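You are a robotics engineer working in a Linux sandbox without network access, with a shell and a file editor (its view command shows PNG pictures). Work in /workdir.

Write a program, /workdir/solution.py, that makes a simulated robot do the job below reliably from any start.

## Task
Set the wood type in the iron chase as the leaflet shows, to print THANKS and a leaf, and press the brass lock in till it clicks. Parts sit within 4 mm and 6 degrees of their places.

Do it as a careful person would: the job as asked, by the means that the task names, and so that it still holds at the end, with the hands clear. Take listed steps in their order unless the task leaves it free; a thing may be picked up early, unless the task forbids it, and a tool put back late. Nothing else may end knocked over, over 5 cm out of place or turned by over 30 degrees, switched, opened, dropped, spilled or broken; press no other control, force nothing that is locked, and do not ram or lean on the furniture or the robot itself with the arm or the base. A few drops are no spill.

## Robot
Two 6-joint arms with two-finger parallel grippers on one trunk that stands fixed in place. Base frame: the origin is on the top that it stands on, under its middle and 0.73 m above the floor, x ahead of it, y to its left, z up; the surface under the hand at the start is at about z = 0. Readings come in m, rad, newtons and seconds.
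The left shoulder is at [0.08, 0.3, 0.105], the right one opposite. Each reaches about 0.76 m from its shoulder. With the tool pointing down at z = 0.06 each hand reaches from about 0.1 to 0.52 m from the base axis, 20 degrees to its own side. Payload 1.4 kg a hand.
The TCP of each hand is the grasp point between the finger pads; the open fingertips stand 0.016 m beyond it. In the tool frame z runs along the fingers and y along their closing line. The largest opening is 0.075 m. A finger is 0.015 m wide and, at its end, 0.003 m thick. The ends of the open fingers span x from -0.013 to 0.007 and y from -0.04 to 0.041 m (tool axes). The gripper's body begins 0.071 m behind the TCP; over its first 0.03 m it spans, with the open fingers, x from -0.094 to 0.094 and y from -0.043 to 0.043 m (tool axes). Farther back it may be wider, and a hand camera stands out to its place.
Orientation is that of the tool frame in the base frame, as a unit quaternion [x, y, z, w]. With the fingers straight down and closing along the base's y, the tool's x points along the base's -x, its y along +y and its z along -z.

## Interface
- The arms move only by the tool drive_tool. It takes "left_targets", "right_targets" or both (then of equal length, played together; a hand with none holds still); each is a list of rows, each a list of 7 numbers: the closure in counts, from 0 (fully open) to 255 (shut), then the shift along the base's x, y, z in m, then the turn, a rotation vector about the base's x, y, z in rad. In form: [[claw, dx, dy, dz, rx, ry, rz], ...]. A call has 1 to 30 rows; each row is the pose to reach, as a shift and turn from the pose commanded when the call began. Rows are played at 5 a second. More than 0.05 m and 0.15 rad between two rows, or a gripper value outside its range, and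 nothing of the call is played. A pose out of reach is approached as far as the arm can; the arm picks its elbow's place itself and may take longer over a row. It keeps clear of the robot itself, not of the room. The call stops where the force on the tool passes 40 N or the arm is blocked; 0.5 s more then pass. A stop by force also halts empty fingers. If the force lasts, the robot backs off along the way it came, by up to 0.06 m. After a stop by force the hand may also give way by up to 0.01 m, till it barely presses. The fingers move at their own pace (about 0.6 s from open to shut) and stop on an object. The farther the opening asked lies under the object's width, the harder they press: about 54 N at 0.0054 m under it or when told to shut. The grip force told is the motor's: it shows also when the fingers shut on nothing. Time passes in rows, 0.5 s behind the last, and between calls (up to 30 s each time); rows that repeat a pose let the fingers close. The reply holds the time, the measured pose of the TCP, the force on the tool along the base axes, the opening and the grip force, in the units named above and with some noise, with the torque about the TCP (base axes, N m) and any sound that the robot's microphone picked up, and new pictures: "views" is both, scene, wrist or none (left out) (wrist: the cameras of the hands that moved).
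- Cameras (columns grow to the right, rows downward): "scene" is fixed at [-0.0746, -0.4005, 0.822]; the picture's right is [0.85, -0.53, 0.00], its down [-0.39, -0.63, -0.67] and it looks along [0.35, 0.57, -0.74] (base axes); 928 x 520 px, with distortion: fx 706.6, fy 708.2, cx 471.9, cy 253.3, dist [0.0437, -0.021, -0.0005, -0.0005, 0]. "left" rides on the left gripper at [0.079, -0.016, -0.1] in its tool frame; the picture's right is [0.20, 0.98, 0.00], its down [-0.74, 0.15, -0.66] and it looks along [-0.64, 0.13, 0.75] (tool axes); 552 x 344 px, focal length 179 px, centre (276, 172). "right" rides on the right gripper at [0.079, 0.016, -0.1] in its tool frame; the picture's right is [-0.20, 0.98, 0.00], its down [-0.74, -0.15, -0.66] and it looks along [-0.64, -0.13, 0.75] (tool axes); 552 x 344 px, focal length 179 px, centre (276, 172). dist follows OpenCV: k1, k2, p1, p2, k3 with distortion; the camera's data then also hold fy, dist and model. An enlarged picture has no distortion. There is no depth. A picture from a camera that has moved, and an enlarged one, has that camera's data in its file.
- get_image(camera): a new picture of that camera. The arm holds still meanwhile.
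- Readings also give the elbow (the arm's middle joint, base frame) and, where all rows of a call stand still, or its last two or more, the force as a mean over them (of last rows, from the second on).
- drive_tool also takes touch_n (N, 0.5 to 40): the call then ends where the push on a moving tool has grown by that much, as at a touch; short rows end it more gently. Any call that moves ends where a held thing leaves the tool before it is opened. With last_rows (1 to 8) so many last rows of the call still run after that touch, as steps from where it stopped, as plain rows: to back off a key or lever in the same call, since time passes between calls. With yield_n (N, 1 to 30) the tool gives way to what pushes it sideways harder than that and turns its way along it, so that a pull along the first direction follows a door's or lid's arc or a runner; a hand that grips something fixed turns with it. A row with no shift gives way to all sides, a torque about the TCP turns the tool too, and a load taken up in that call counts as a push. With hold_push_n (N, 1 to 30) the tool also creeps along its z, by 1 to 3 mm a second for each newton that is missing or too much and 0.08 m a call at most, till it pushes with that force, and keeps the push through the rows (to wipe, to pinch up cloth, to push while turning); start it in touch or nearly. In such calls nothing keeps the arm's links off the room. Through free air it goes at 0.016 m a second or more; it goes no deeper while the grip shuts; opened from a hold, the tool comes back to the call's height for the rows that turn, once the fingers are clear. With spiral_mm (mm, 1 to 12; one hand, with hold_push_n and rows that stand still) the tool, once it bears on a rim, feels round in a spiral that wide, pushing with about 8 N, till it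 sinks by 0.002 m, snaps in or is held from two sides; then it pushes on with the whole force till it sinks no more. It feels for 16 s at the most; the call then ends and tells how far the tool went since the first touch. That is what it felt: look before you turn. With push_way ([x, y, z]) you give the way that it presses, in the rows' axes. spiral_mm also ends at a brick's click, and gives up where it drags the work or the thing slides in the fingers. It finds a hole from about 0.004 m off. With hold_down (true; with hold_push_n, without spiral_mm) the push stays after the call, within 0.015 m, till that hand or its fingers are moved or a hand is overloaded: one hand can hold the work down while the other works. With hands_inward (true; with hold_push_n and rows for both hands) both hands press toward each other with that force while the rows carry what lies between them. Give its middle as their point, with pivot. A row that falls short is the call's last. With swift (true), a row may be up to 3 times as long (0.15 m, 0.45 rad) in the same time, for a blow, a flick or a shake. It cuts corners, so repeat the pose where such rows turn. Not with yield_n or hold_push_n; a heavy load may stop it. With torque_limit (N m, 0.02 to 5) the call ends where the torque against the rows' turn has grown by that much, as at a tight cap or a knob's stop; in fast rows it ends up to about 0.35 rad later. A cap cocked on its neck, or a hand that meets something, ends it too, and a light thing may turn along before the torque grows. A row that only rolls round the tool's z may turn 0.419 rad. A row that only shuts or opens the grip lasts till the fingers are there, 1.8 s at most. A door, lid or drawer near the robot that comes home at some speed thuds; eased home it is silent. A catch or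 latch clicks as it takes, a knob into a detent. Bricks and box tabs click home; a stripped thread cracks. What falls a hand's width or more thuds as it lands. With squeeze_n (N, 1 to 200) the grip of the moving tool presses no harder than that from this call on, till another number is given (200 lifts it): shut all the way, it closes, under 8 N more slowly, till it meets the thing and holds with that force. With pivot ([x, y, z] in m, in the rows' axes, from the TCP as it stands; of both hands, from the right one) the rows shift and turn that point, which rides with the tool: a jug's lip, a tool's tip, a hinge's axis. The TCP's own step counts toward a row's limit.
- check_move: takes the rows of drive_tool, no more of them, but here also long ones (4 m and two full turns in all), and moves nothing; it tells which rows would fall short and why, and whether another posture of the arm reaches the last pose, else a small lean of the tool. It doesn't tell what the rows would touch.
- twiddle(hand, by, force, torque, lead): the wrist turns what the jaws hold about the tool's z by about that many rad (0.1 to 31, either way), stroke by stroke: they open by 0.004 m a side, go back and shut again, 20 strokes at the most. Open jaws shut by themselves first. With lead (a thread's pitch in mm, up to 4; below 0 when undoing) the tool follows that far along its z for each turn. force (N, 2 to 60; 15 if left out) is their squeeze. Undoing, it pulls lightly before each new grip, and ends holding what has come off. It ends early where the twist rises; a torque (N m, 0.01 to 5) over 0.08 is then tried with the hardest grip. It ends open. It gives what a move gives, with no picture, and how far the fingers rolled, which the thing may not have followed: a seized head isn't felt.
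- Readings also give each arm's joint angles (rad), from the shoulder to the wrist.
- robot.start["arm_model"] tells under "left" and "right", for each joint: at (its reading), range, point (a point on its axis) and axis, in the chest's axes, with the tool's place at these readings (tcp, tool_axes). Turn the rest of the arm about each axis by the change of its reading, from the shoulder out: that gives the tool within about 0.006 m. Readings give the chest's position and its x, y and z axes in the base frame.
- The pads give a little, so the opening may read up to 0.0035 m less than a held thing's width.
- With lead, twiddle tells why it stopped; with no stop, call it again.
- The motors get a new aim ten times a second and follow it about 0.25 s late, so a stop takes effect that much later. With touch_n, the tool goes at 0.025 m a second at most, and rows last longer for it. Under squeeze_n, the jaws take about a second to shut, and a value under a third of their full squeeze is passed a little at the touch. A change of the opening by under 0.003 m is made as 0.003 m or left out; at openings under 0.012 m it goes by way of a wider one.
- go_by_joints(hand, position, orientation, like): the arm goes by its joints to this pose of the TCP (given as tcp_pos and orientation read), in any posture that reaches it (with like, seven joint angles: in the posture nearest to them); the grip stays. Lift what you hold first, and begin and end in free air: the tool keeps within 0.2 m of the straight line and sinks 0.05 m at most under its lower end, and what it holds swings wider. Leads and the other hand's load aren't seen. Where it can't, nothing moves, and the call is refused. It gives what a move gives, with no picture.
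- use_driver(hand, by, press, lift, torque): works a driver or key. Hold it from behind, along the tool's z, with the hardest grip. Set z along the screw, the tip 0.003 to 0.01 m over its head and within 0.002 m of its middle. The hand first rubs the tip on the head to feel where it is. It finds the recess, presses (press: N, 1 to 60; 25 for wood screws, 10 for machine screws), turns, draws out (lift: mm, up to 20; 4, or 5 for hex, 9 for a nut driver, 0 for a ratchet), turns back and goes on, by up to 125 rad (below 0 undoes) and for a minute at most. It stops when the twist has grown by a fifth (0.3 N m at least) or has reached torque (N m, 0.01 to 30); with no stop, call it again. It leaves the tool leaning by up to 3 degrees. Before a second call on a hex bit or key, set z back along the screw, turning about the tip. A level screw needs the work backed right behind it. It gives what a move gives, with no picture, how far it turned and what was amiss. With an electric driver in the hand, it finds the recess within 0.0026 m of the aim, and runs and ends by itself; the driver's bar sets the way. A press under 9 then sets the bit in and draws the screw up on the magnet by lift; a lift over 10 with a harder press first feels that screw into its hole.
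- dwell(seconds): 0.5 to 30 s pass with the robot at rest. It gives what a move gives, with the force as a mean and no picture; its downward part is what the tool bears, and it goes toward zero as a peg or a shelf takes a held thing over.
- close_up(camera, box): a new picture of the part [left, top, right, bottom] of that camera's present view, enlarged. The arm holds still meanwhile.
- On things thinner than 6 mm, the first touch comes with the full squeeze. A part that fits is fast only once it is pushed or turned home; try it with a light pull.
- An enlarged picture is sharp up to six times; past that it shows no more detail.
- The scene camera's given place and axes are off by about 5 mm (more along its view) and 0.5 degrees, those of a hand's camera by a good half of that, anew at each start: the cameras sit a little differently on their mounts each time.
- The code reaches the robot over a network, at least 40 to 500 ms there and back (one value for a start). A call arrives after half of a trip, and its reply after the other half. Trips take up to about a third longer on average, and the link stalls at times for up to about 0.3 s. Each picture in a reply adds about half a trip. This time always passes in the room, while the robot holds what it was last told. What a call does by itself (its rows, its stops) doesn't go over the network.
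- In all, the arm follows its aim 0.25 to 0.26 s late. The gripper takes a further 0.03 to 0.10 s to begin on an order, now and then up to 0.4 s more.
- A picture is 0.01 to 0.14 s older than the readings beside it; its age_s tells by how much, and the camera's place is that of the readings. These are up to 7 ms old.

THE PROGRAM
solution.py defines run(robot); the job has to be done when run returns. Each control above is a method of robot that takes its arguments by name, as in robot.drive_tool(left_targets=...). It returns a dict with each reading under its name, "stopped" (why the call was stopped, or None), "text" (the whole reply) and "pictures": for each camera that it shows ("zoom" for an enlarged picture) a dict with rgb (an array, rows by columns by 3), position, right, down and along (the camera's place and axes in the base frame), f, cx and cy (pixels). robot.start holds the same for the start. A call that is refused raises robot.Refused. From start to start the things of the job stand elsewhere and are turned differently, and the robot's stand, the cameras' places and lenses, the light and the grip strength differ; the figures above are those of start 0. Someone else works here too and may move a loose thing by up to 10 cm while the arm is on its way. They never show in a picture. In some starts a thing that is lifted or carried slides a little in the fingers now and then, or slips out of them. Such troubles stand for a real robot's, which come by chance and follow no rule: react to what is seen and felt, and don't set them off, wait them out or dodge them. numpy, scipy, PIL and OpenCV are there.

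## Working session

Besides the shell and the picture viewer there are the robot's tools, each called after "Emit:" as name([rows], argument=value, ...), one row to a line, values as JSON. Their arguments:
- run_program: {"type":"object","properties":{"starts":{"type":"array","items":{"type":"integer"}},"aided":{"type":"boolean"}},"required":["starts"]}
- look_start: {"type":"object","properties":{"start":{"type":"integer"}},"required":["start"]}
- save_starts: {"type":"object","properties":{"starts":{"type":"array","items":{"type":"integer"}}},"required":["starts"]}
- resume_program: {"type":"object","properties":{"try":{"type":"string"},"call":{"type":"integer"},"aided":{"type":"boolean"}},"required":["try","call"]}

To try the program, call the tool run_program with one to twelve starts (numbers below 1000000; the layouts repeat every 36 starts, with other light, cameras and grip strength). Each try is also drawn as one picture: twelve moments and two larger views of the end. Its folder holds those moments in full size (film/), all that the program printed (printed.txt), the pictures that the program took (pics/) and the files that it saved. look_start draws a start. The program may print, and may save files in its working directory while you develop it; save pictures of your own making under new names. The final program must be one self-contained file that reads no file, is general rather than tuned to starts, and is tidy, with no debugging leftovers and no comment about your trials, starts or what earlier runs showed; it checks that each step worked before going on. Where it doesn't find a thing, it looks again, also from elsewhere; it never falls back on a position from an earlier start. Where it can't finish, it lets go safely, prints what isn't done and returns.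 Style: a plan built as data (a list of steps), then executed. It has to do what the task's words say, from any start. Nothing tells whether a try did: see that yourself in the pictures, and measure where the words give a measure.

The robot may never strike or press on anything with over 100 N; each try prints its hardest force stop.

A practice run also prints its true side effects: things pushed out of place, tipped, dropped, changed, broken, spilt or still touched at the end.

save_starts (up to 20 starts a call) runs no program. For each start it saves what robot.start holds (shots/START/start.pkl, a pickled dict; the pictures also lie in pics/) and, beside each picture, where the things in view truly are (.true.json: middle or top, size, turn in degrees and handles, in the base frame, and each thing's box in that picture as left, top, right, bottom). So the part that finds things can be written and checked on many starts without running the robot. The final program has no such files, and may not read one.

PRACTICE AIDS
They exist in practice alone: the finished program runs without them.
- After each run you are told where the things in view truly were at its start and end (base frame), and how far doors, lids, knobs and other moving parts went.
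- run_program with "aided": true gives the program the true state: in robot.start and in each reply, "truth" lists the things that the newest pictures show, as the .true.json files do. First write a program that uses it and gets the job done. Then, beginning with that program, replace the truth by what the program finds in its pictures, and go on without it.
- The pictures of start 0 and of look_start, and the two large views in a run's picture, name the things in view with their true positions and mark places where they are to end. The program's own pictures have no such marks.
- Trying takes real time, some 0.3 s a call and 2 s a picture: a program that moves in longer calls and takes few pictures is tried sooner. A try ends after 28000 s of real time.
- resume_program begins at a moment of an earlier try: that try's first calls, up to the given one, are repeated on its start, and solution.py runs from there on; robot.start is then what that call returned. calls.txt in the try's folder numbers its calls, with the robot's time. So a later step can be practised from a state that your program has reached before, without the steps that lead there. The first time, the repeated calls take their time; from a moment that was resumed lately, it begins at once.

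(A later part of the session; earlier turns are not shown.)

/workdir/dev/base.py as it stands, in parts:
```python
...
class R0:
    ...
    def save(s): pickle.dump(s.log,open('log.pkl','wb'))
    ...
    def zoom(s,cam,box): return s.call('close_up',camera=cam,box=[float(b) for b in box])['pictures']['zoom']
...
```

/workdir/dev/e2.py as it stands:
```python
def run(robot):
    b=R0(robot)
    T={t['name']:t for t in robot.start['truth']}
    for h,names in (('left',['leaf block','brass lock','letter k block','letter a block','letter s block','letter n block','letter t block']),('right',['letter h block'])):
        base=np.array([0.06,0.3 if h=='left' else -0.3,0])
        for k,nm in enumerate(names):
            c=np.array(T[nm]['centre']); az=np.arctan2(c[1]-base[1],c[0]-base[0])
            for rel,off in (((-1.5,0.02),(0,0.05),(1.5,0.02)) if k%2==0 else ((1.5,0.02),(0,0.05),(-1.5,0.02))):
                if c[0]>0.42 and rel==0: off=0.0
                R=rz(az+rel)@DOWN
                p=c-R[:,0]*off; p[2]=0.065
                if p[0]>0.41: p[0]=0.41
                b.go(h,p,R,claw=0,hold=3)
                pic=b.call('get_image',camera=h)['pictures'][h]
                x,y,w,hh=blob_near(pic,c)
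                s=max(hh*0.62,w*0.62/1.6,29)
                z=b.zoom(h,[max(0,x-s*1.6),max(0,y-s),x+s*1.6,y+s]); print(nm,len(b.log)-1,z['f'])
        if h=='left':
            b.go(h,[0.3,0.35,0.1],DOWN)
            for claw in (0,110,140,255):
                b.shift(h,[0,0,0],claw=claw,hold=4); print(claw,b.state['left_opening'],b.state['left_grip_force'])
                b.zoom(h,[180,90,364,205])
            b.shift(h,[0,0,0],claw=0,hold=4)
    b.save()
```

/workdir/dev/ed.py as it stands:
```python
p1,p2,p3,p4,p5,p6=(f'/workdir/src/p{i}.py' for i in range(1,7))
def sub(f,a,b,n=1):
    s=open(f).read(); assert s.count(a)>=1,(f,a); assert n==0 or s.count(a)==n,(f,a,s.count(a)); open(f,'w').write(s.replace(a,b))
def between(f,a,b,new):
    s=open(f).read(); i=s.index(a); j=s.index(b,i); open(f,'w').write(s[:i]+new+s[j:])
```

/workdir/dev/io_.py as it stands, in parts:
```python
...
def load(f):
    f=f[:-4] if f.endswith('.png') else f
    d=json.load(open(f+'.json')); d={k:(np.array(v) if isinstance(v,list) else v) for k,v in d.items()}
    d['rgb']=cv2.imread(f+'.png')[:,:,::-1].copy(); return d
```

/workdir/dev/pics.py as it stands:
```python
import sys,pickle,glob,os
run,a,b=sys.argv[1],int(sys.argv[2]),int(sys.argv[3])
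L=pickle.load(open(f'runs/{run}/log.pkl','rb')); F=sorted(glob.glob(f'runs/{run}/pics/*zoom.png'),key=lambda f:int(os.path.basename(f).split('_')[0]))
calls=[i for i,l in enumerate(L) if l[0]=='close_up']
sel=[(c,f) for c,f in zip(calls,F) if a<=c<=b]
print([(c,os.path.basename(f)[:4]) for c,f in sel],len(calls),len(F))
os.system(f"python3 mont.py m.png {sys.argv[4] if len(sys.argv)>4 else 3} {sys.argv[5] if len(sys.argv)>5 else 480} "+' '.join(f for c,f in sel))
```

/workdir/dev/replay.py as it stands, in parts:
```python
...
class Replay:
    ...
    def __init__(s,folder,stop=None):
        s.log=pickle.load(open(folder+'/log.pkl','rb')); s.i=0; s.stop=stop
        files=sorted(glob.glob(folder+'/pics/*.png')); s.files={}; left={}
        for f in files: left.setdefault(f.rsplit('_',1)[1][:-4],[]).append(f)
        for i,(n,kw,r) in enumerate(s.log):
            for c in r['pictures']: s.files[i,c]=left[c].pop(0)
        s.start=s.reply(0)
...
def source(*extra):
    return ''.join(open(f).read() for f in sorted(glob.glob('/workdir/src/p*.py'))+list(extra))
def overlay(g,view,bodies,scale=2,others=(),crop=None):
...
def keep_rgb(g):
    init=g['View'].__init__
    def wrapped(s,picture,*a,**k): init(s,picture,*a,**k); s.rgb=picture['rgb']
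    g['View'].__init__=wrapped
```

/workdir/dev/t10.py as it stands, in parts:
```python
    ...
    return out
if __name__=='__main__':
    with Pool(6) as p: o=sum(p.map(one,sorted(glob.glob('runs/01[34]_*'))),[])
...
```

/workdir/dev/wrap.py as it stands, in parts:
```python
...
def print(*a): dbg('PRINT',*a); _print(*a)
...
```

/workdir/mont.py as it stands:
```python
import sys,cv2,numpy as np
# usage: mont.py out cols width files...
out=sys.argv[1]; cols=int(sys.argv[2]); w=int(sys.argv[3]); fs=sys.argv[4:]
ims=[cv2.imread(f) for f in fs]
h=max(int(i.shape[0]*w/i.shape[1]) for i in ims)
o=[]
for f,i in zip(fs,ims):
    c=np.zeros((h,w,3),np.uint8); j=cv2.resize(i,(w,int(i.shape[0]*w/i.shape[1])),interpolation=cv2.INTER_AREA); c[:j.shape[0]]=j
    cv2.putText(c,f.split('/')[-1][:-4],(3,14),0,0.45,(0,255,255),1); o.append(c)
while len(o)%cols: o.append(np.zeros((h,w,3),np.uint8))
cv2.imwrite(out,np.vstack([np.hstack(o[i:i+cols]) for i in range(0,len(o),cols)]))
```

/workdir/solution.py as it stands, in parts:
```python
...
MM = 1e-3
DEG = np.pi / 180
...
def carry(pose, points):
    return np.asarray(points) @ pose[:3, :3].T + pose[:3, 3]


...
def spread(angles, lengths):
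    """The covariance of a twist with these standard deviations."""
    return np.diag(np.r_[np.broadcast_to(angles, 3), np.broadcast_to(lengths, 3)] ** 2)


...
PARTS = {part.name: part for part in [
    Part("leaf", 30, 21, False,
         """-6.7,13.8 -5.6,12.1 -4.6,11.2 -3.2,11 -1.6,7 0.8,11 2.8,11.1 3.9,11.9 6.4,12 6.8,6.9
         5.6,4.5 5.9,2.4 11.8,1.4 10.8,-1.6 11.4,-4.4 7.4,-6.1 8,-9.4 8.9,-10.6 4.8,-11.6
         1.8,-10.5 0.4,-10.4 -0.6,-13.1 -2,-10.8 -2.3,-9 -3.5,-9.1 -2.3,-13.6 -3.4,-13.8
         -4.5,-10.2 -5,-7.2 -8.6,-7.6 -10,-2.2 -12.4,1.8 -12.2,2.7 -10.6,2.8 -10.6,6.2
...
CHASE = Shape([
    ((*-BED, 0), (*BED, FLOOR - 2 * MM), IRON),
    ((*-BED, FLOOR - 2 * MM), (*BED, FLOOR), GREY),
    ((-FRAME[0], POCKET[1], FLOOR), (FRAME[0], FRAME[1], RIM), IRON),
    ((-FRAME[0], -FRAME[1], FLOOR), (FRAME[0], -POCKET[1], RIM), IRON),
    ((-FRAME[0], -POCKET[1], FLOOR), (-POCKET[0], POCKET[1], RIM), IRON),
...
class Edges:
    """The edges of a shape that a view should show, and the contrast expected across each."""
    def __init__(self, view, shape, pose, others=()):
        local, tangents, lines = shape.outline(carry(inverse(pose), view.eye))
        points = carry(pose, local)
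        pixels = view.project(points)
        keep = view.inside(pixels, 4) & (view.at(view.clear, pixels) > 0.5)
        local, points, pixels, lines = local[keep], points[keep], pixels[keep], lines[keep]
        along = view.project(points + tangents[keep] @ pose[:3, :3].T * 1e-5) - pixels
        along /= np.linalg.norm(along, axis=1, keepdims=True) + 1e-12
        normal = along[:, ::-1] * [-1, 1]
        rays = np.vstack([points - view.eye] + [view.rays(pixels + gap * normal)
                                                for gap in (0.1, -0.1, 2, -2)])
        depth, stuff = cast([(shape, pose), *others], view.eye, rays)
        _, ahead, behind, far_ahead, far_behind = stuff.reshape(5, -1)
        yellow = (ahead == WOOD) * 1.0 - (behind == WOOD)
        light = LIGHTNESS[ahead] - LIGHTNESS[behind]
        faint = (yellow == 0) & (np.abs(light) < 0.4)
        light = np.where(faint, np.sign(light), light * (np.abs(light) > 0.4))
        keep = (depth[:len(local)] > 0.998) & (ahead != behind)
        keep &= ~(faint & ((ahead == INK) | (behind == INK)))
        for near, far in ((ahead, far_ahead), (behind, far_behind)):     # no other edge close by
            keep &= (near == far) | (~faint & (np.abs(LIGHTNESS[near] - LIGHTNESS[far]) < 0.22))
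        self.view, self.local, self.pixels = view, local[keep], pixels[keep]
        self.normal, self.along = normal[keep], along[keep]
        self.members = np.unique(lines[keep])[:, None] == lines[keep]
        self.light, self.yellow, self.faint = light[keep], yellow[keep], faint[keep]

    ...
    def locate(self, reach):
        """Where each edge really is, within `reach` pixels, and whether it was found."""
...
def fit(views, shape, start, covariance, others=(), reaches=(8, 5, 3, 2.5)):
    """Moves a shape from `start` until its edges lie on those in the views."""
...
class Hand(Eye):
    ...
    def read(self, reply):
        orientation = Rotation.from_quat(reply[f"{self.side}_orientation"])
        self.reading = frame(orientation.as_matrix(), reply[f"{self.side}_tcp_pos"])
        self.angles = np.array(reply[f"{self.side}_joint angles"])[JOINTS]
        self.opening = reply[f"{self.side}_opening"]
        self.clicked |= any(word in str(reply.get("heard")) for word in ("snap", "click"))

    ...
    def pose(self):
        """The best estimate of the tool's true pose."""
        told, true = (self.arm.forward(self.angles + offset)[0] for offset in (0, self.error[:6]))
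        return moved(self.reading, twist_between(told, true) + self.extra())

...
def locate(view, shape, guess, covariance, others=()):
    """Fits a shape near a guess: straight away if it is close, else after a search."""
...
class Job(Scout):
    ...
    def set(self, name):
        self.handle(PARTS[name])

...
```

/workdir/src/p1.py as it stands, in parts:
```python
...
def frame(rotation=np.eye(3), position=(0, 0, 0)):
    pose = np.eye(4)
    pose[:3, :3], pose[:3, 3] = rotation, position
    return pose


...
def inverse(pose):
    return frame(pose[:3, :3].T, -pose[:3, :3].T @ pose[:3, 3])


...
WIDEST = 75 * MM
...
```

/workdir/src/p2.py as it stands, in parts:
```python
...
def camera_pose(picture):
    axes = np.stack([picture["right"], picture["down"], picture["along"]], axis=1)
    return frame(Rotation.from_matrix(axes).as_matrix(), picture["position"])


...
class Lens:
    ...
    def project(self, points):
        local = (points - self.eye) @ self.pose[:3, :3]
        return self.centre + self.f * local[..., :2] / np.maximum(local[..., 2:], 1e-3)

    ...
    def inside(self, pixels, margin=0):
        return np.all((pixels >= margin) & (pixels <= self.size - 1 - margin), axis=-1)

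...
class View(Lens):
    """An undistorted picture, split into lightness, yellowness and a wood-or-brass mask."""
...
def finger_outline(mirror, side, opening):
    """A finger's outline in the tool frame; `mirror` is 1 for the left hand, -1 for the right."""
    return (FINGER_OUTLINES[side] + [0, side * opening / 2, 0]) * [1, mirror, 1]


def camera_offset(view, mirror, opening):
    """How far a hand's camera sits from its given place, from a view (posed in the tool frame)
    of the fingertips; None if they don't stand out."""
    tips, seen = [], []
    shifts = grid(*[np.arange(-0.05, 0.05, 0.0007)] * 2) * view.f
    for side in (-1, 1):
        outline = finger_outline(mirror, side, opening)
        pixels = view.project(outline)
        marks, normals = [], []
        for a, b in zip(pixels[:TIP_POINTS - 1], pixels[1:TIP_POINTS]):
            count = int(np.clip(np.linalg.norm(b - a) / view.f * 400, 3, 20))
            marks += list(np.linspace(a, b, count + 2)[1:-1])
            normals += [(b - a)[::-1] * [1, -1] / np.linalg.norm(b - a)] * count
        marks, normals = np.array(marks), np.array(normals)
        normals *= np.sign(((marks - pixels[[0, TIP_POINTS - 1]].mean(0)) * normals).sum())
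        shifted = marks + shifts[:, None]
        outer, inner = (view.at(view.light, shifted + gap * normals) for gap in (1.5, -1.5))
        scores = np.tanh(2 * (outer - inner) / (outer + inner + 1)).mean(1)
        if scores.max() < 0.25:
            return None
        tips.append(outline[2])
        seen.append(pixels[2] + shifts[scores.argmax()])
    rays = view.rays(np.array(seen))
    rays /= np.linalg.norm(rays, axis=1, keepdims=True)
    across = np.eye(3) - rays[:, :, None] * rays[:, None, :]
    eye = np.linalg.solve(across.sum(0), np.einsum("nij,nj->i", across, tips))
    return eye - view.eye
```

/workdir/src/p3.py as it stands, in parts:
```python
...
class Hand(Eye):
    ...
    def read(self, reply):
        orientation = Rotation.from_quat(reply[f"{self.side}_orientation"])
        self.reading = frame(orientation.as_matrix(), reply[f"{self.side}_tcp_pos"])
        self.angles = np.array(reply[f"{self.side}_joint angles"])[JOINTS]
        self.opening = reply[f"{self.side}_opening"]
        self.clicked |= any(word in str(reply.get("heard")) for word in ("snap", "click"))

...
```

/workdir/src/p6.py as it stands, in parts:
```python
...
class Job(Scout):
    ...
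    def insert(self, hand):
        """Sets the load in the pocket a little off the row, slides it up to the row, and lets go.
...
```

```bash
cd /workdir && for r in 023_start19 023_start7 023_start1; do echo $r; sed -n '/===== T/,/===== lock/p' runs/$r/dbg.txt | grep -E "watch|faults" | head -9 | cut -c1-170; done; echo; sed -n '/===== N/,/===== A/p' runs/023_start18/dbg.txt | cut -c1-200; grep register runs/023_start18/dbg.txt | cut -c1-200
```

```text
023_start19
[341]   watch T:1.00/150 LIFTED 0.0309 (246,273,50 126d t1) held [ 0.3 -0.5 -0.6  0.1  0.1  0.6] lag [ 1.9 -0.8  0.1]
[363]   watch T:1.00/152 LIFTED 0.0309 (245,264,50 60d t1) held [ 0.0 -0.8  0.0 -0.4  0.3 -0.5] lag [2.7 0.2 1.4]
[368]   watch ch:0.99/179 ch:0.97/158 H:0.99/144 inch [-0.5 -0.3  0.2 59.3  1.6 52.4] held [ 0.0 -0.9  0.0 -0.3  0.3 -0.5] lag [0.0 0.0 0.0]
[370]   watch ch:1.00/172 H:1.00/118 inch [ 0.1 -0.2  0.2 65.2  0.7 41.9] held [ 0.0 -0.9  0.0 -0.4  0.3 -0.5] lag [-0.8 -0.1 -1.4]
[372]   watch ch:0.98/149 H:0.97/115 inch [ 0.0  0.0  0.2 65.0 -0.2 34.0] held [ 0.0 -0.8  0.0 -0.4  0.3 -0.6] lag [-0.6 -0.0 -1.3]
[374]   watch ch:1.00/133 H:0.98/115 inch [-0.0  0.0  0.2 64.8 -1.0 30.3] held [ 0.0 -0.8  0.0 -0.4  0.3 -0.6] lag [ 0.1 -0.5 -1.6]
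[376]   watch ch:0.99/123 H:0.93/110 inch [-0.1  0.0  0.2 65.0 -0.8 27.3] held [ 0.0 -0.8  0.0 -0.3  0.3 -0.6] lag [ 0.7 -0.2 -0.8]
[378]   watch ch:0.99/122 H:0.93/109 inch [-0.2  0.0  0.2 65.3 -0.3 26.3] held [ 0.0 -0.9  0.0 -0.3  0.3 -0.6] lag [ 0.7 -0.2 -0.0]
[380]   watch ch:0.98/118 H:1.00/85 inch [-0.1  0.1  0.2 66.2  0.4 17.9] held [ 0.0 -0.9  0.0 -0.3  0.3 -0.7] lag [ 0.2  0.9 -0.2]
023_start7
[323]   watch T:1.00/153 LIFTED 0.0311 (230,348,49 94d t1) held [ 0.1 -1.2  0.1 -0.2  0.4  0.6] lag [1.7 0.5 3.3]
[328]   watch ch:0.98/178 ch:0.98/166 H:0.99/138 inch [-0.2 -0.1  0.1 58.5  0.8 54.1] held [ 0.1 -1.3  0.1 -0.2  0.4  0.6] lag [0.0 0.0 0.0]
[330]   watch ch:0.97/156 H:0.99/137 inch [ 0.1 -0.2 -0.1 64.3  1.8 41.3] held [ 0.1 -1.3  0.1 -0.2  0.4  0.5] lag [-1.9 -0.8 -0.5]
[332]   watch ch:0.97/153 H:1.00/121 inch [-0.0 -0.2 -0.1 65.1 -0.0 34.2] held [ 0.1 -1.2  0.1 -0.2  0.4  0.5] lag [-1.6 -0.0 -0.6]
[334]   watch ch:0.98/128 H:0.94/114 inch [-0.1 -0.1 -0.1 64.8 -0.3 28.8] held [ 0.1 -1.3  0.1 -0.2  0.4  0.4] lag [-1.4 -0.0  0.5]
[336]   watch ch:0.90/103 H:1.00/86 inch [ 0.1 -0.1 -0.1 65.3  0.2 19.2] held [ 0.1 -1.3  0.1 -0.2  0.4  0.4] lag [-1.9  0.4 -0.8]
[339]   watch ch:0.93/113 H:1.00/65 T:0.62/15 inch [ 0.4 -0.8 -0.4 59.6 -0.2 12.3] held [ 0.1 -1.3  0.1 -0.1  0.4  0.5] lag [-2.1  7.9  3.3]
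[342]   watch ch:0.94/112 H:1.00/65 T:0.86/19 inch [ 1.0 -0.4 -0.8 54.3  0.2  2.8] held [-0.1 -0.6  0.6  5.8  0.5  9.7] lag [-1.8  6.0 -2.6]
[348]   faults [] ch:0.99/216 ch:0.91/210 H:1.00/66 T:0.95/69 H [ 0.3 -0.1  0.2 -0.1 -0.4  0.7] T [ 0.2  0.1  0.4 -0.0 -0.0  0.8]
023_start1
[313]   watch T:0.95/140 LIFTED 0.031 (242,-44,50 -97d t0) held [ 0.3 -0.2 -0.2  0.4  0.2  0.1] lag [ 0.6 -1.7  3.2]
[317]   watch ch:1.00/198 ch:0.99/162 H:1.00/118 inch [ 0.0 -0.4  0.2 58.9  0.9 53.6] held [ 0.3 -0.2 -0.2  0.4  0.2  0.1] lag [0.0 0.0 0.0]
[319]   watch ch:0.99/154 H:1.00/118 inch [-0.0 -0.3 -0.2 66.4 -0.4 43.8] held [ 0.3 -0.2 -0.2  0.4  0.2  0.1] lag [ 1.2  1.8 -2.8]
[321]   watch ch:1.00/157 H:0.97/111 T:0.89/70 inch [ 0.1 -2.0  0.2 64.6 -1.4 36.5] held [ 0.1 -1.9 -0.6  1.6  0.0 -2.2] lag [ 2.5  2.3 -3.3]
[323]   watch ch:0.98/122 H:0.93/108 inch [-0.0 -0.2  0.4 63.5 -1.1 28.0] held [ 0.1 -1.9 -0.6  1.5  0.0 -2.2] lag [ 3.3  1.2 -1.3]
[325]   watch ch:0.99/135 H:0.94/109 inch [ 0.1 -0.3  0.4 65.8  0.5 28.3] held [ 0.1 -2.0 -0.6  1.6  0.0 -2.2] lag [ 2.5  1.9 -1.6]
[327]   watch ch:0.98/133 H:0.95/110 inch [ 0.1 -0.2  0.4 65.8  0.5 27.5] held [ 0.1 -2.0 -0.5  1.6  0.0 -2.2] lag [ 2.1  2.0 -2.0]
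[329]   watch ch:0.98/132 H:0.95/111 inch [ 0.0 -0.2  0.4 66.2  0.1 27.5] held [ 0.1 -2.0 -0.5  1.6  0.0 -2.2] lag [ 2.1  2.4 -2.5]
[331]   watch ch:0.97/117 H:1.00/86 inch [ 0.0 -0.3  0.4 66.6  0.4 17.0] held [ 0.1 -2.0 -0.5  1.5  0.0 -2.2] lag [ 1.5  2.9 -1.8]

[180] ===== N 
[181] plan N (330,-18,0 49d t0) left y0 lean0 w32/32 g8 c0 e0.0 via None cpu 36
[185]   id left {N0.84 H0.76} N:1.00/101 H:1.00/84 -> N 0.91 (321,-7,0 49d t0) TRUE n [313 -10  12] 50d t0
[188]   id left {N0.86 H0.75} N:1.00/206 H:0.97/165 -> N 0.93 (322,-7,0 50d t0) TRUE n [313 -10  12] 50d t0
[191]   id left {N0.86 H0.76} N:1.00/210 H:0.98/163 -> N 0.93 (321,-8,0 49d t0) TRUE n [313 -10  12] 50d t0
[197]   watch N:1.00/205 N:1.00/117 LIFTED 0.0309 (319,-6,48 49d t0) held [ 0.1  0.0  0.1  0.1  1.8 -1.5] lag [-1.3 -2.2 -0.4]
[202]   watch ch:0.94/304 ch:1.00/212 K:0.99/98 inch [-0.5  0.1 -0.2 -8.0 -2.0 54.3] held [ 0.1 -0.0  0.1  0.2  1.8 -1.5] lag [0.0 0.0 0.0]
[204]   watch ch:1.00/160 K:0.94/102 inch [ 0.2 -0.6  0.2 -5.1  1.3 44.6] held [ 0.2 -0.0  0.1  0.2  1.8 -1.5] lag [-0.7 -1.4 -3.3]
[206]   watch ch:1.00/150 K:0.99/99 inch [ 0.2 -0.6  0.2 -2.4  0.1 35.1] held [ 0.2 -0.0  0.1  0.2  1.8 -1.5] lag [-0.8 -0.5 -4.4]
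[208]   watch ch:0.99/140 K:0.99/97 inch [ 0.2 -0.6  0.3 -2.5 -0.1 29.2] held [ 0.2 -0.0  0.1  0.2  1.8 -1.5] lag [-0.7 -0.3 -3.6]
[210]   watch ch:0.99/108 K:1.00/83 inch [ 0.3 -0.8  0.3 -2.8 -0.3 18.2] held [ 0.2 -0.0  0.1  0.2  1.8 -1.5] lag [-0.6 -0.9 -3.7]
[213]   watch ch:1.00/123 K:1.00/62 inch [ 0.8 -2.1 -0.1 -8.5  0.7 18.8] held [ 0.2 -0.0  0.1  0.2  1.8 -1.5] lag [-2.3  7.6 -5.9]
[216]   watch ch:0.99/126 K:0.96/67 inch [ 0.9 -2.3 -0.3 -7.6  0.6 18.6] held [ 0.2 -0.0  0.1  0.2  1.8 -1.5] lag [ -1.7   5.9 -15.9]
[222]   faults [] ch:0.98/322 ch:0.99/192 K:0.96/65 N:0.98/126 K [-0.1 -0.6 -0.2 -2.8 -0.6  1.2] N [ 0.1 -1.1  0.1 -3.3 -0.3  0.8]
[223] ===== A 
[17] register left ch:0.99/966 err [ 0.8 -0.2 -0.8 -1.7  2.3 -0.7] [-1.4 -0.4] cal True
[29] register right ch:0.99/1045 err [-0.2  0.5  0.0  0.5  0.0 -1.0] [9.4 1.1] cal True
[430] register left ch:1.00/161 ch:0.99/148 lock:1.00/83 ch:0.98/160 lock:0.97/59 err [ 1.5 -0.1 -0.9 -1.4  2.3  0.1] [0.8 3.3] cal True
```

```bash
cd /workdir && python3 dev/pics.py 023_start7 334 342 3 500 && cp m.png m1.png && python3 dev/pics.py 023_start18 1 8 3 500 && python3 -c "
from PIL import Image
a,b=Image.open('m1.png'),Image.open('m.png'); c=Image.new('RGB',(max(a.width,b.width),a.height+b.height)); c.paste(a,(0,0)); c.paste(b,(0,a.height)); c.save('m.png')"
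```

```text
[(334, '372_'), (336, '374_'), (339, '378_'), (342, '381_')] 154 154
[(2, '002_'), (4, '004_'), (5, '005_'), (8, '009_')] 166 166
```

View /workdir/m.png

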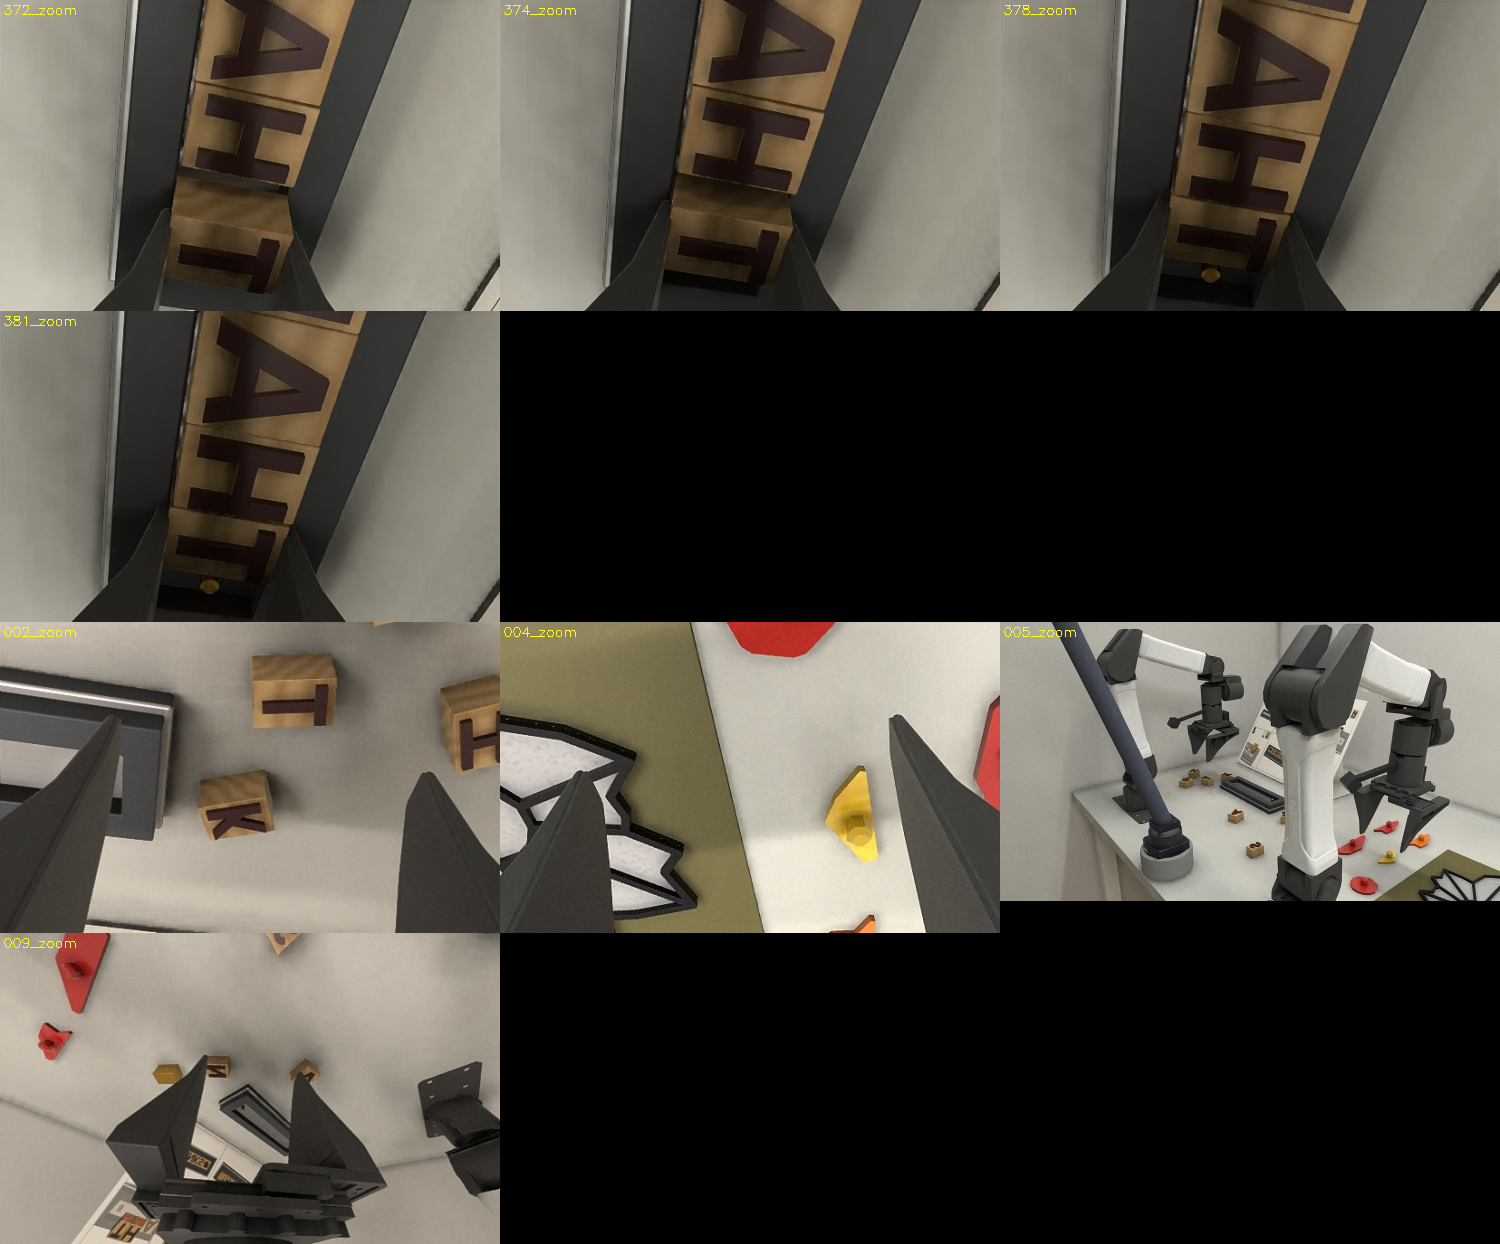

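```bash
cd /workdir && cat dev/replay.py | head -60; cat > dev/t18.py <<'E'
import sys,pickle,glob,os,json; sys.path.insert(0,'dev')
from replay import source
import numpy as np
from PIL import Image
src=source().replace("        if scores.max() < 0.25:","        SC.append((scores.max(),np.sort(np.tanh(2 * (outer - inner) / (outer + inner + 1))[scores.argmax()])[len(marks)//8]))\n        if scores.max() < 0.1:")
g={'SC':[]}; exec(src,g); globals().update(g)
for run in sys.argv[1:]:
    L=pickle.load(open(f'runs/{run}/log.pkl','rb')); F=sorted(glob.glob(f'runs/{run}/pics/*zoom.png'),key=lambda f:int(os.path.basename(f).split('_')[0]))
    calls=[i for i,l in enumerate(L) if l[0]=='close_up']; last=L[0][2]; k=0; out={'left':[],'right':[]}
    for i,(name,kw,r) in enumerate(L):
        if 'left_opening' in r: last=r
        if name!='close_up': continue
        f=F[k]; k+=1; side=kw['camera']
        if side=='scene' or last[side+'_opening']<0.0745: continue
        pic=dict(r['pictures']['zoom'],rgb=np.array(Image.open(f).convert('RGB')))
        reading=frame(Rotation.from_quat(last[side+'_orientation']).as_matrix(),last[side+'_tcp_pos'])
        view=View(pic,inverse(reading)@camera_pose(pic),np.ones(3,np.float32)); m=1 if side=='left' else -1
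        if not all(view.inside(view.project(finger_outline(m,s,WIDEST)[:5]),12).all() for s in (-1,1)): continue
        SC.clear(); o=camera_offset(view,m,WIDEST)
        if o is not None: out[side].append(f"[{i}] f{view.f:.0f} {np.round(o*1000,1).tolist()} s{min(s[0] for s in SC):.2f}/{min(s[1] for s in SC):.2f}")
    for s in out: print(run,s,'\n   '+'\n   '.join(out[s][:7]))
E
python3 dev/t18.py 023_start18 023_start7 023_start10
```

```text
"""offline replay of a run: R=Replay(folder); g=program(folder or None)"""
import pickle,glob,sys,os,json,numpy as np,cv2
class End(BaseException): pass
class Replay:
    class Refused(Exception): pass
    def __init__(s,folder,stop=None):
        s.log=pickle.load(open(folder+'/log.pkl','rb')); s.i=0; s.stop=stop
        files=sorted(glob.glob(folder+'/pics/*.png')); s.files={}; left={}
        for f in files: left.setdefault(f.rsplit('_',1)[1][:-4],[]).append(f)
        for i,(n,kw,r) in enumerate(s.log):
            for c in r['pictures']: s.files[i,c]=left[c].pop(0)
        s.start=s.reply(0)
    def reply(s,i):
        r=dict(s.log[i][2]); r['pictures']={c:dict(p,rgb=cv2.imread(s.files[i,c])[...,::-1].copy()) for c,p in r['pictures'].items()}; return r
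    def __getattr__(s,name):
        def f(**kw):
            s.i+=1
            if s.i>=len(s.log) or s.log[s.i][0]!=name or (s.stop and s.i>s.stop): raise End(f'{s.i} {name}')
            return s.reply(s.i)
        return f
def source(*extra):
    return ''.join(open(f).read() for f in sorted(glob.glob('/workdir/src/p*.py'))+list(extra))
def overlay(g,view,bodies,scale=2,others=(),crop=None):
    im=cv2.resize(view.rgb[...,::-1],None,fx=scale,fy=scale,interpolation=cv2.INTER_CUBIC)
    im[cv2.resize(view.clear,im.shape[1::-1])<.5]//=2
    for shape,pose in bodies:
        e=g['Edges'](view,shape,pose,[b for b in list(bodies)+list(others) if b[0] is not shape]); t,ok=e.locate(2.5)
        for p,q,k,f in zip(e.pixels,t,ok,e.faint):
            good=k and np.linalg.norm(p-q)<1.2
            cv2.circle(im,tuple(np.int32(((p+.5)*scale-.5)*16)),16,((255,200,0) if f else (0,255,0)) if good else ((255,0,255) if f else (0,0,255)),-1,cv2.LINE_AA,4)
    return im
def keep_rgb(g):
    init=g['View'].__init__
    def wrapped(s,picture,*a,**k): init(s,picture,*a,**k); s.rgb=picture['rgb']
    g['View'].__init__=wrapped
023_start18 left 
   [2] f592 [-3.4, -0.7, 5.9] s0.27/0.03
   [8] f179 [-2.5, -1.9, 3.0] s0.47/0.37
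   [12] f179 [-2.7, -2.1, 3.1] s0.64/0.62
   [16] f179 [-2.9, -2.5, 2.4] s0.34/0.11
   [17] f401 [-2.7, -2.6, 1.9] s0.37/0.09
   [21] f179 [-4.0, -1.5, 3.1] s0.71/0.65
   [351] f179 [-2.9, -2.3, 2.8] s0.65/0.59
023_start18 right 
   [4] f594 [-2.4, 0.1, 1.9] s0.48/-0.05
   [28] f179 [-2.8, 0.7, 2.7] s0.42/0.08
   [32] f179 [-3.2, 1.0, 2.5] s0.68/0.42
   [34] f179 [-3.0, 0.8, 2.5] s0.68/0.44
   [45] f179 [-3.5, 1.2, 2.4] s0.69/0.64
023_start7 left 
   [2] f591 [5.8, 0.5, -4.4] s0.52/0.03
   [8] f179 [6.7, 0.4, -4.4] s0.34/-0.55
   [9] f452 [6.7, 0.4, -4.5] s0.29/-0.62
   [10] f179 [6.7, 0.4, -4.4] s0.34/-0.59
   [23] f179 [2.2, -0.5, 1.9] s0.18/-0.01
   [28] f179 [4.8, -0.7, -4.0] s0.65/0.55
   [353] f179 [4.9, -1.2, -3.9] s0.62/0.46
023_start7 right 
   [4] f592 [2.3, 3.4, 0.0] s0.36/0.15
   [158] f179 [1.4, 3.8, 0.6] s0.62/0.38
   [159] f501 [1.3, 3.9, -0.0] s0.58/0.38
023_start10 left 
   [2] f593 [-4.4, -2.6, 1.3] s0.34/-0.04
   [8] f179 [-3.8, -2.7, 1.5] s0.46/0.13
   [9] f412 [-3.9, -2.7, 1.2] s0.50/0.17
   [10] f179 [-3.6, -2.8, 1.4] s0.46/0.11
   [21] f179 [-4.4, -2.6, 2.6] s0.33/0.07
   [26] f179 [-3.6, -2.9, 2.0] s0.60/0.53
   [30] f179 [-3.9, -3.0, 2.0] s0.69/0.63
023_start10 right 
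   [4] f596 [1.1, -2.6, 0.8] s0.63/0.52
```

```bash
cd /workdir && cat > dev/t19.py <<'E'
import sys; sys.path.insert(0,'dev')
from replay import *
def grab(folder,calls):
    g={'OFFLINE':True}; exec(open(f'runs/{folder}/solution.py').read(),g); keep_rgb(g)
    R=Replay('runs/'+folder,stop=max(calls)); fit=g['fit']; ims=[]; done=set()
    def spy(views,shape,start,cov,others=(),**k):
        r=fit(views,shape,start,cov,others,**k)
        if R.i in calls and getattr(shape,'name','')==g['JOB'][0].busy.load.name and R.i not in done:
            done.add(R.i); ims.append(overlay(g,views[0],[(shape,r.pose)],2,others)); print(R.i,r.support,r.count,[getattr(s,'name','ch') for s,p in others],views[0].level)
        return r
    g['fit']=spy
    try: g['run'](R)
    except End: pass
    return ims
ims=grab('023_start7',[334,336,339,342])
cv2.imwrite('m.png',np.vstack([np.hstack([i[250:,150:850] for i in ims[:2]]),np.hstack([i[250:,150:850] for i in ims[2:]])]))
E
python3 dev/t19.py
```

```text
334 0.9863013698630136 72 ['ch', 'N', 'A', 'H'] 156.90164184570312
336 1.0 43 ['ch', 'N', 'A', 'H'] 137.70907592773438
339 0.6363636363636364 21 ['ch', 'N', 'A', 'H'] 131.41952514648438
342 0.6956521739130435 16 ['ch', 'N', 'A', 'H'] 125.96815490722656
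```

View /workdir/m.png

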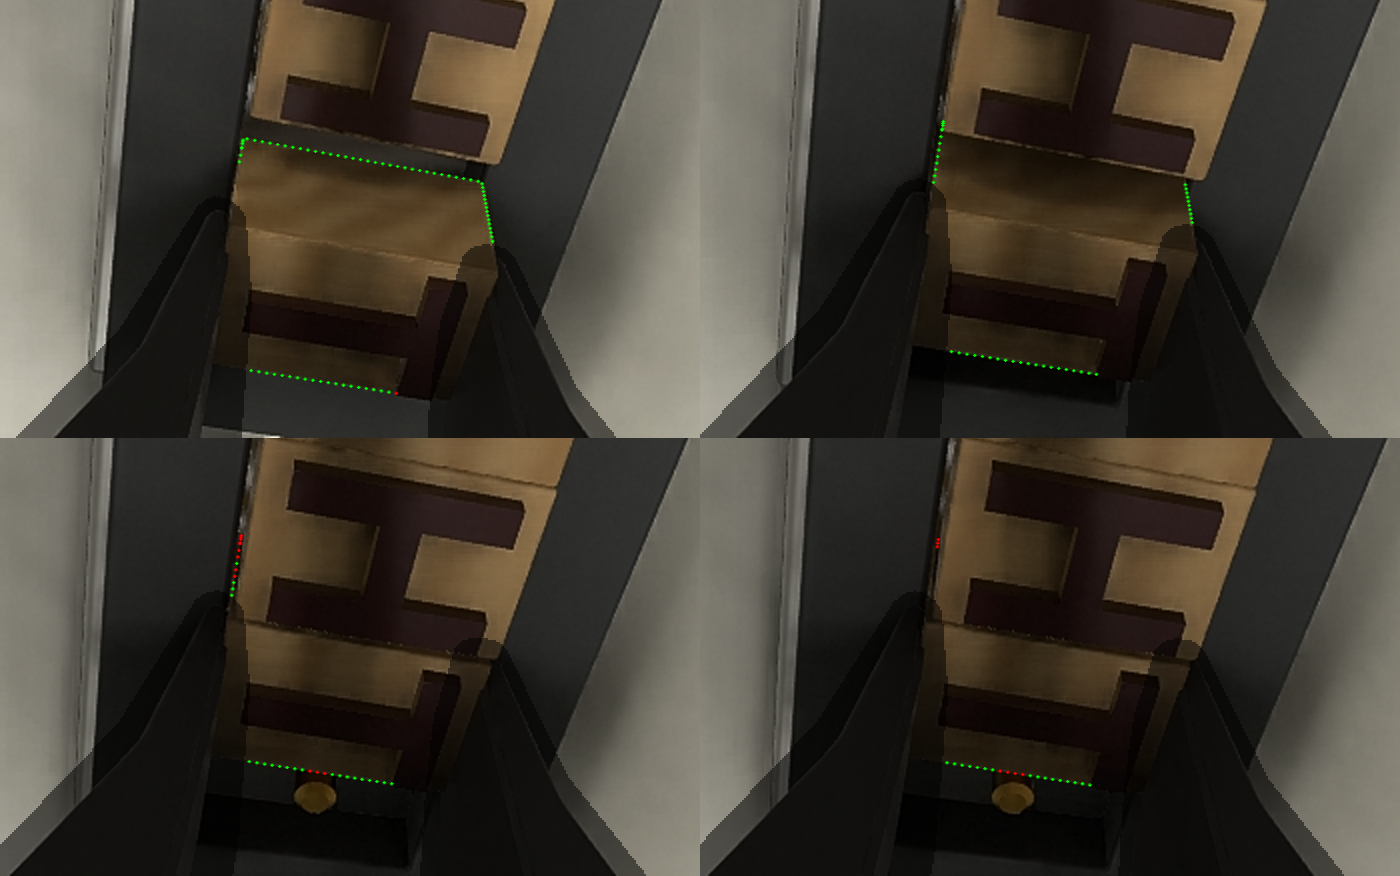

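```bash
cd /workdir && python3 - <<'E'
exec(open('dev/ed.py').read())
sub(p2,'''        rays = np.vstack([points - view.eye] + [view.rays(pixels + gap * normal)
                                                for gap in (0.1, -0.1, 2, -2)])
''','''        hair = min(1, 0.17 * MM * view.f / np.linalg.norm(pose[:3, 3] - view.eye))
        rays = np.vstack([points - view.eye] + [view.rays(pixels + gap * normal)
                                                for gap in (hair, -hair, 2, -2)])
''')
E
cat > dev/t20.py <<'E'
# compare fits of a run's own code with the current source on the same inputs
import sys; sys.path.insert(0,'dev')
from replay import *
from collections import defaultdict
new={}; exec(source(),new)
S=defaultdict(list)
for folder in sys.argv[1:]:
    g={'OFFLINE':True,'print':lambda *a:0}; exec(open(f'runs/{folder}/solution.py').read(),g)
    R=Replay('runs/'+folder); fit=g['fit']
    def spy(views,shape,start,cov,others=(),**k):
        r=fit(views,shape,start,cov,others,**k)
        if r.support>0.6:
            n=new['fit'](views,shape,start,cov,others,**k); d=g['twist_between'](r.pose,n.pose)
            S[getattr(shape,'name','ch'),r.support>0.85].append([r.support,n.support,r.count,n.count,np.linalg.norm(d[:3])*57.3,np.linalg.norm(d[3:])*1000])
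        return r
    g['fit']=spy
    try: g['run'](R)
    except End: pass
np.set_printoptions(precision=2,suppress=True,floatmode='fixed')
for k in sorted(S): a=np.array(S[k]); print(k,len(a),'mean',a.mean(0),'p5 sup',np.percentile(a[:,1],5).round(2),'mincount',a[:,2].min(),a[:,3].min())
E
python3 dev/t20.py 023_start7 023_start10 023_start19
```

```text
('A', False) 30 mean [  0.73   0.68  89.47 120.60   0.48   0.34] p5 sup 0.4 mincount 8.0 12.0
('A', True) 77 mean [  0.97   0.95 106.40 174.18   0.40   0.23] p5 sup 0.86 mincount 3.0 16.0
('H', False) 2 mean [  0.81   0.74  99.50 155.00   0.11   0.48] p5 sup 0.64 mincount 36.0 119.0
('H', True) 98 mean [  0.99   0.92  91.45 167.81   0.27   0.27] p5 sup 0.71 mincount 3.0 30.0
('K', False) 16 mean [  0.75   0.69  73.94 112.94   0.40   0.60] p5 sup 0.33 mincount 4.0 30.0
('K', True) 79 mean [  0.98   0.98  84.70 154.54   0.16   0.16] p5 sup 0.9 mincount 1.0 12.0
('N', False) 13 mean [  0.77   0.78  68.46 108.54   0.24   0.56] p5 sup 0.51 mincount 16.0 49.0
('N', True) 79 mean [  0.98   0.97 122.92 184.94   0.19   0.20] p5 sup 0.89 mincount 10.0 12.0
('S', False) 9 mean [ 0.76  0.65 31.11 60.89  0.37  0.51] p5 sup 0.42 mincount 2.0 10.0
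('S', True) 85 mean [  0.97   0.96  79.93 141.36   0.22   0.26] p5 sup 0.87 mincount 1.0 6.0
('T', False) 9 mean [ 0.69  0.69 27.33 70.11  1.67  0.91] p5 sup 0.31 mincount 15.0 17.0
('T', True) 67 mean [  0.98   0.94  76.93 145.87   0.75   0.44] p5 sup 0.73 mincount 3.0 9.0
('ch', False) 15 mean [  0.76   0.75 248.00 252.47   0.08   0.13] p5 sup 0.63 mincount 132.0 133.0
('ch', True) 320 mean [  0.97   0.97 249.25 256.01   0.05   0.04] p5 sup 0.89 mincount 99.0 99.0
('leaf', False) 28 mean [ 0.75  0.76 44.93 76.00  0.28  0.55] p5 sup 0.65 mincount 4.0 10.0
('leaf', True) 91 mean [  0.94   0.91  98.98 138.64   0.24   0.23] p5 sup 0.81 mincount 1.0 10.0
('lock', False) 4 mean [ 0.82  0.86 52.75 56.25  0.08  0.19] p5 sup 0.85 mincount 28.0 28.0
('lock', True) 47 mean [ 0.97  0.97 90.68 95.72  0.14  0.14] p5 sup 0.89 mincount 4.0 4.0
```

```bash
cd /workdir && cat > dev/t21.py <<'E'
# per-line residuals (mm, outward) of the current models over logged views
import sys,pickle,os; sys.path.insert(0,'dev')
from replay import *
from collections import defaultdict
cache='/tmp/views.pkl'
if not os.path.exists(cache):
    V=[]
    for folder in ('023_start7','023_start10','023_start19','023_start1','023_start4','023_start18'):
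        g={'OFFLINE':True}; exec(open(f'runs/{folder}/solution.py').read(),g); keep_rgb(g)
        R=Replay('runs/'+folder); fit=g['fit']; seen=set()
        def spy(views,shape,start,cov,others=(),**k):
            r=fit(views,shape,start,cov,others,**k); v=views[0]; n=getattr(shape,'name','ch')
            if n not in('ch','lock') and r.support>0.93 and r.count>40 and v.f/np.linalg.norm(v.eye-r.pose[:3,3])>2400 and (R.i,n) not in seen:
                seen.add((R.i,n)); cam=R.log[R.i][1]['camera']
                V.append(dict(run=folder,i=R.i,name=n,file=R.files[R.i,'zoom'],f=v.f,c=v.centre,vpose=v.pose.copy(),clear=np.packbits(v.clear>.5),pose=r.pose,gains=[h.gains for h in g['JOB'][0].hands if h.side==cam][0],others=[(getattr(s,'name','ch'),p) for s,p in others],count=r.count))
            return r
        g['fit']=spy
        try: g['run'](R)
        except End: pass
    pickle.dump(V,open(cache,'wb'))
V=pickle.load(open(cache,'rb'))
G={}; exec(source().replace("self.members = np.unique","self.ids = lines[keep]; self.members = np.unique"),G); keep_rgb(G); globals().update(G)
def load(e):
    rgb=cv2.imread(e['file'])[...,::-1].copy(); v=View(dict(rgb=rgb,f=e['f'],cx=e['c'][0]+.5,cy=e['c'][1]+.5),e['vpose'],e['gains'])
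    v.clear=np.unpackbits(e['clear'])[:v.clear.size].reshape(v.clear.shape).astype(np.float32)
    return v,PARTS[e['name']],[(PARTS.get(n,CHASE),p) for n,p in e['others']]
if __name__=='__main__':
  for name in sys.argv[1:]:
    part=PARTS[name]; res=defaultdict(list); sup=[]; ims=[]
    for e in [e for e in V if e['name']==name]:
        v,_,others=load(e); r=fit([v],part,e['pose'],spread(2*DEG,2*MM),others); sup.append((r.support,r.count))
        E=Edges(v,part,r.pose,others); t,ok=E.locate(4)
        miss=((t-E.pixels)*E.normal).sum(1)
        if r.support<0.85 and len(ims)<6:
            c=np.int32(v.project(carry(r.pose,part.middle))*2); im=np.pad(overlay(G,v,[(part,r.pose)],2,others),((200,200),(200,200),(0,0))); ims.append(im[c[1]:c[1]+400,c[0]:c[0]+400])
        for l in np.unique(E.ids):
            k=(E.ids==l)
            if l<len(part.lines): 
                continue
            j=l-len(part.lines); tan=part.glyph_tangents[part.glyph_lines==j][0]; out=np.array([-tan[1],tan[0],0])
            p=carry(r.pose,E.local[k]); s=((v.project(p+r.pose[:3,:3]@out*MM)-v.project(p))*E.normal[k]).sum(1)
            top=E.local[k][0,2]>0.022
            if (ok[k]&(abs(s)>1.5)).sum()>2: res[j,top].append(np.median((miss[k]/s)[ok[k]&(abs(s)>1.5)]))
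    sup=np.array(sup); print(name,len(sup),'support',np.percentile(sup[:,0],[5,25,50]).round(2),'count',np.percentile(sup[:,1],[5,50]))
    pts=np.vstack(part.glyph)*1000
    print('  ',' '.join(f"{j}({pts[j][0]:.1f},{pts[j][1]:.1f}):"+'/'.join(f"{np.median(res[j,t]):+.2f}" if len(res[j,t])>2 else '-' for t in (False,True)) for j in range(len(pts))))
    if ims: cv2.imwrite(f'/tmp/ov_{name}.png',np.hstack(ims+[ims[0]*0]*(6-len(ims))))
E
python3 dev/t21.py T H A K N; python3 -c "
import cv2,numpy as np
cv2.imwrite('m.png',np.vstack([cv2.imread(f'/tmp/ov_{n}.png')[:,:1600] for n in 'TH']))"
```

```text
The type is set and the lock has clicked home.
T 11 support [0.9 1.0 1.0] count [134.5 175.0]
   0(-8.7,12.6):-/+0.07 1(8.7,12.6):-/-0.08 2(8.7,8.2):-0.11/- 3(2.4,8.2):-/+0.06 4(2.4,-12.6):-0.11/- 5(-2.4,-12.6):-0.00/- 6(-2.4,8.2):+0.14/- 7(-8.7,8.2):-0.02/-
H 32 support [0.8 0.9 0.9] count [112.0 176.5]
   0(-9.6,12.6):-/+0.01 1(-5.0,12.6):-/+0.08 2(-5.0,2.4):-/-0.05 3(5.0,2.4):+0.05/- 4(5.0,12.6):-/+0.01 5(9.6,12.6):-/+0.02 6(9.6,-12.6):-0.07/+0.01 7(5.0,-12.6):+0.05/- 8(5.0,-2.4):-0.45/- 9(-5.0,-2.4):-/+0.07 10(-5.0,-12.6):-0.08/+0.05 11(-9.6,-12.6):+0.08/-
A 16 support [0.9 0.9 0.9] count [145.2 193.5]
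   0(-3.3,12.7):-/-0.05 1(3.3,12.7):-/+0.07 2(11.2,-12.6):-0.01/- 3(6.2,-12.6):+0.02/- 4(4.5,-7.2):-0.05/- 5(-4.5,-7.2):-/+0.02 6(-6.2,-12.6):-0.04/- 7(-11.2,-12.6):+0.02/- 8(0.0,7.5):-/+0.08 9(-3.1,-2.5):-/-0.25 10(3.1,-2.5):+0.05/-
K 16 support [0.9 1.0 1.0] count [123.2 165.5]
   0(-9.0,12.6):-/+0.07 1(-3.0,12.6):-0.06/-0.02 2(4.5,3.2):-0.04/-0.04 3(4.5,12.6):-/+0.03 4(9.3,12.6):-/-0.08 5(9.3,-12.6):+0.02/- 6(4.5,-12.6):+0.07/-0.04 7(4.5,-4.7):-0.04/- 8(2.2,-1.7):-0.06/+0.05 9(-3.7,-12.6):-0.04/- 10(-9.1,-12.6):-0.02/+0.02 11(-1.0,2.4):+0.01/-0.00
N 22 support [0.9 1.0 1.0] count [139.2 214.5]
   0(-10.1,12.6):-0.02/- 1(-5.4,12.6):-0.03/+0.10 2(-5.4,-4.3):+0.08/-0.02 3(5.0,12.6):+0.02/- 4(10.1,12.6):+0.01/+0.05 5(10.1,-12.6):-/+0.05 6(5.4,-12.6):+0.15/-0.02 7(5.4,4.3):-0.06/+0.11 8(-5.0,-12.6):-/+0.03 9(-10.1,-12.6):+0.08/-0.01[ WARN:0@0.008] global loadsave.cpp:275 findDecoder imread_('/tmp/ov_T.png'): can't open/read file: check file path/integrity
Traceback (most recent call last):
  File "<string>", line 3, in <module>
    cv2.imwrite('m.png',np.vstack([cv2.imread(f'/tmp/ov_{n}.png')[:,:1600] for n in 'TH']))
                                   ~~~~~~~~~~~~~~~~~~~~~~~~~~~~~~^^^^^^^^^
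TypeError: 'NoneType' object is not subscriptable
```

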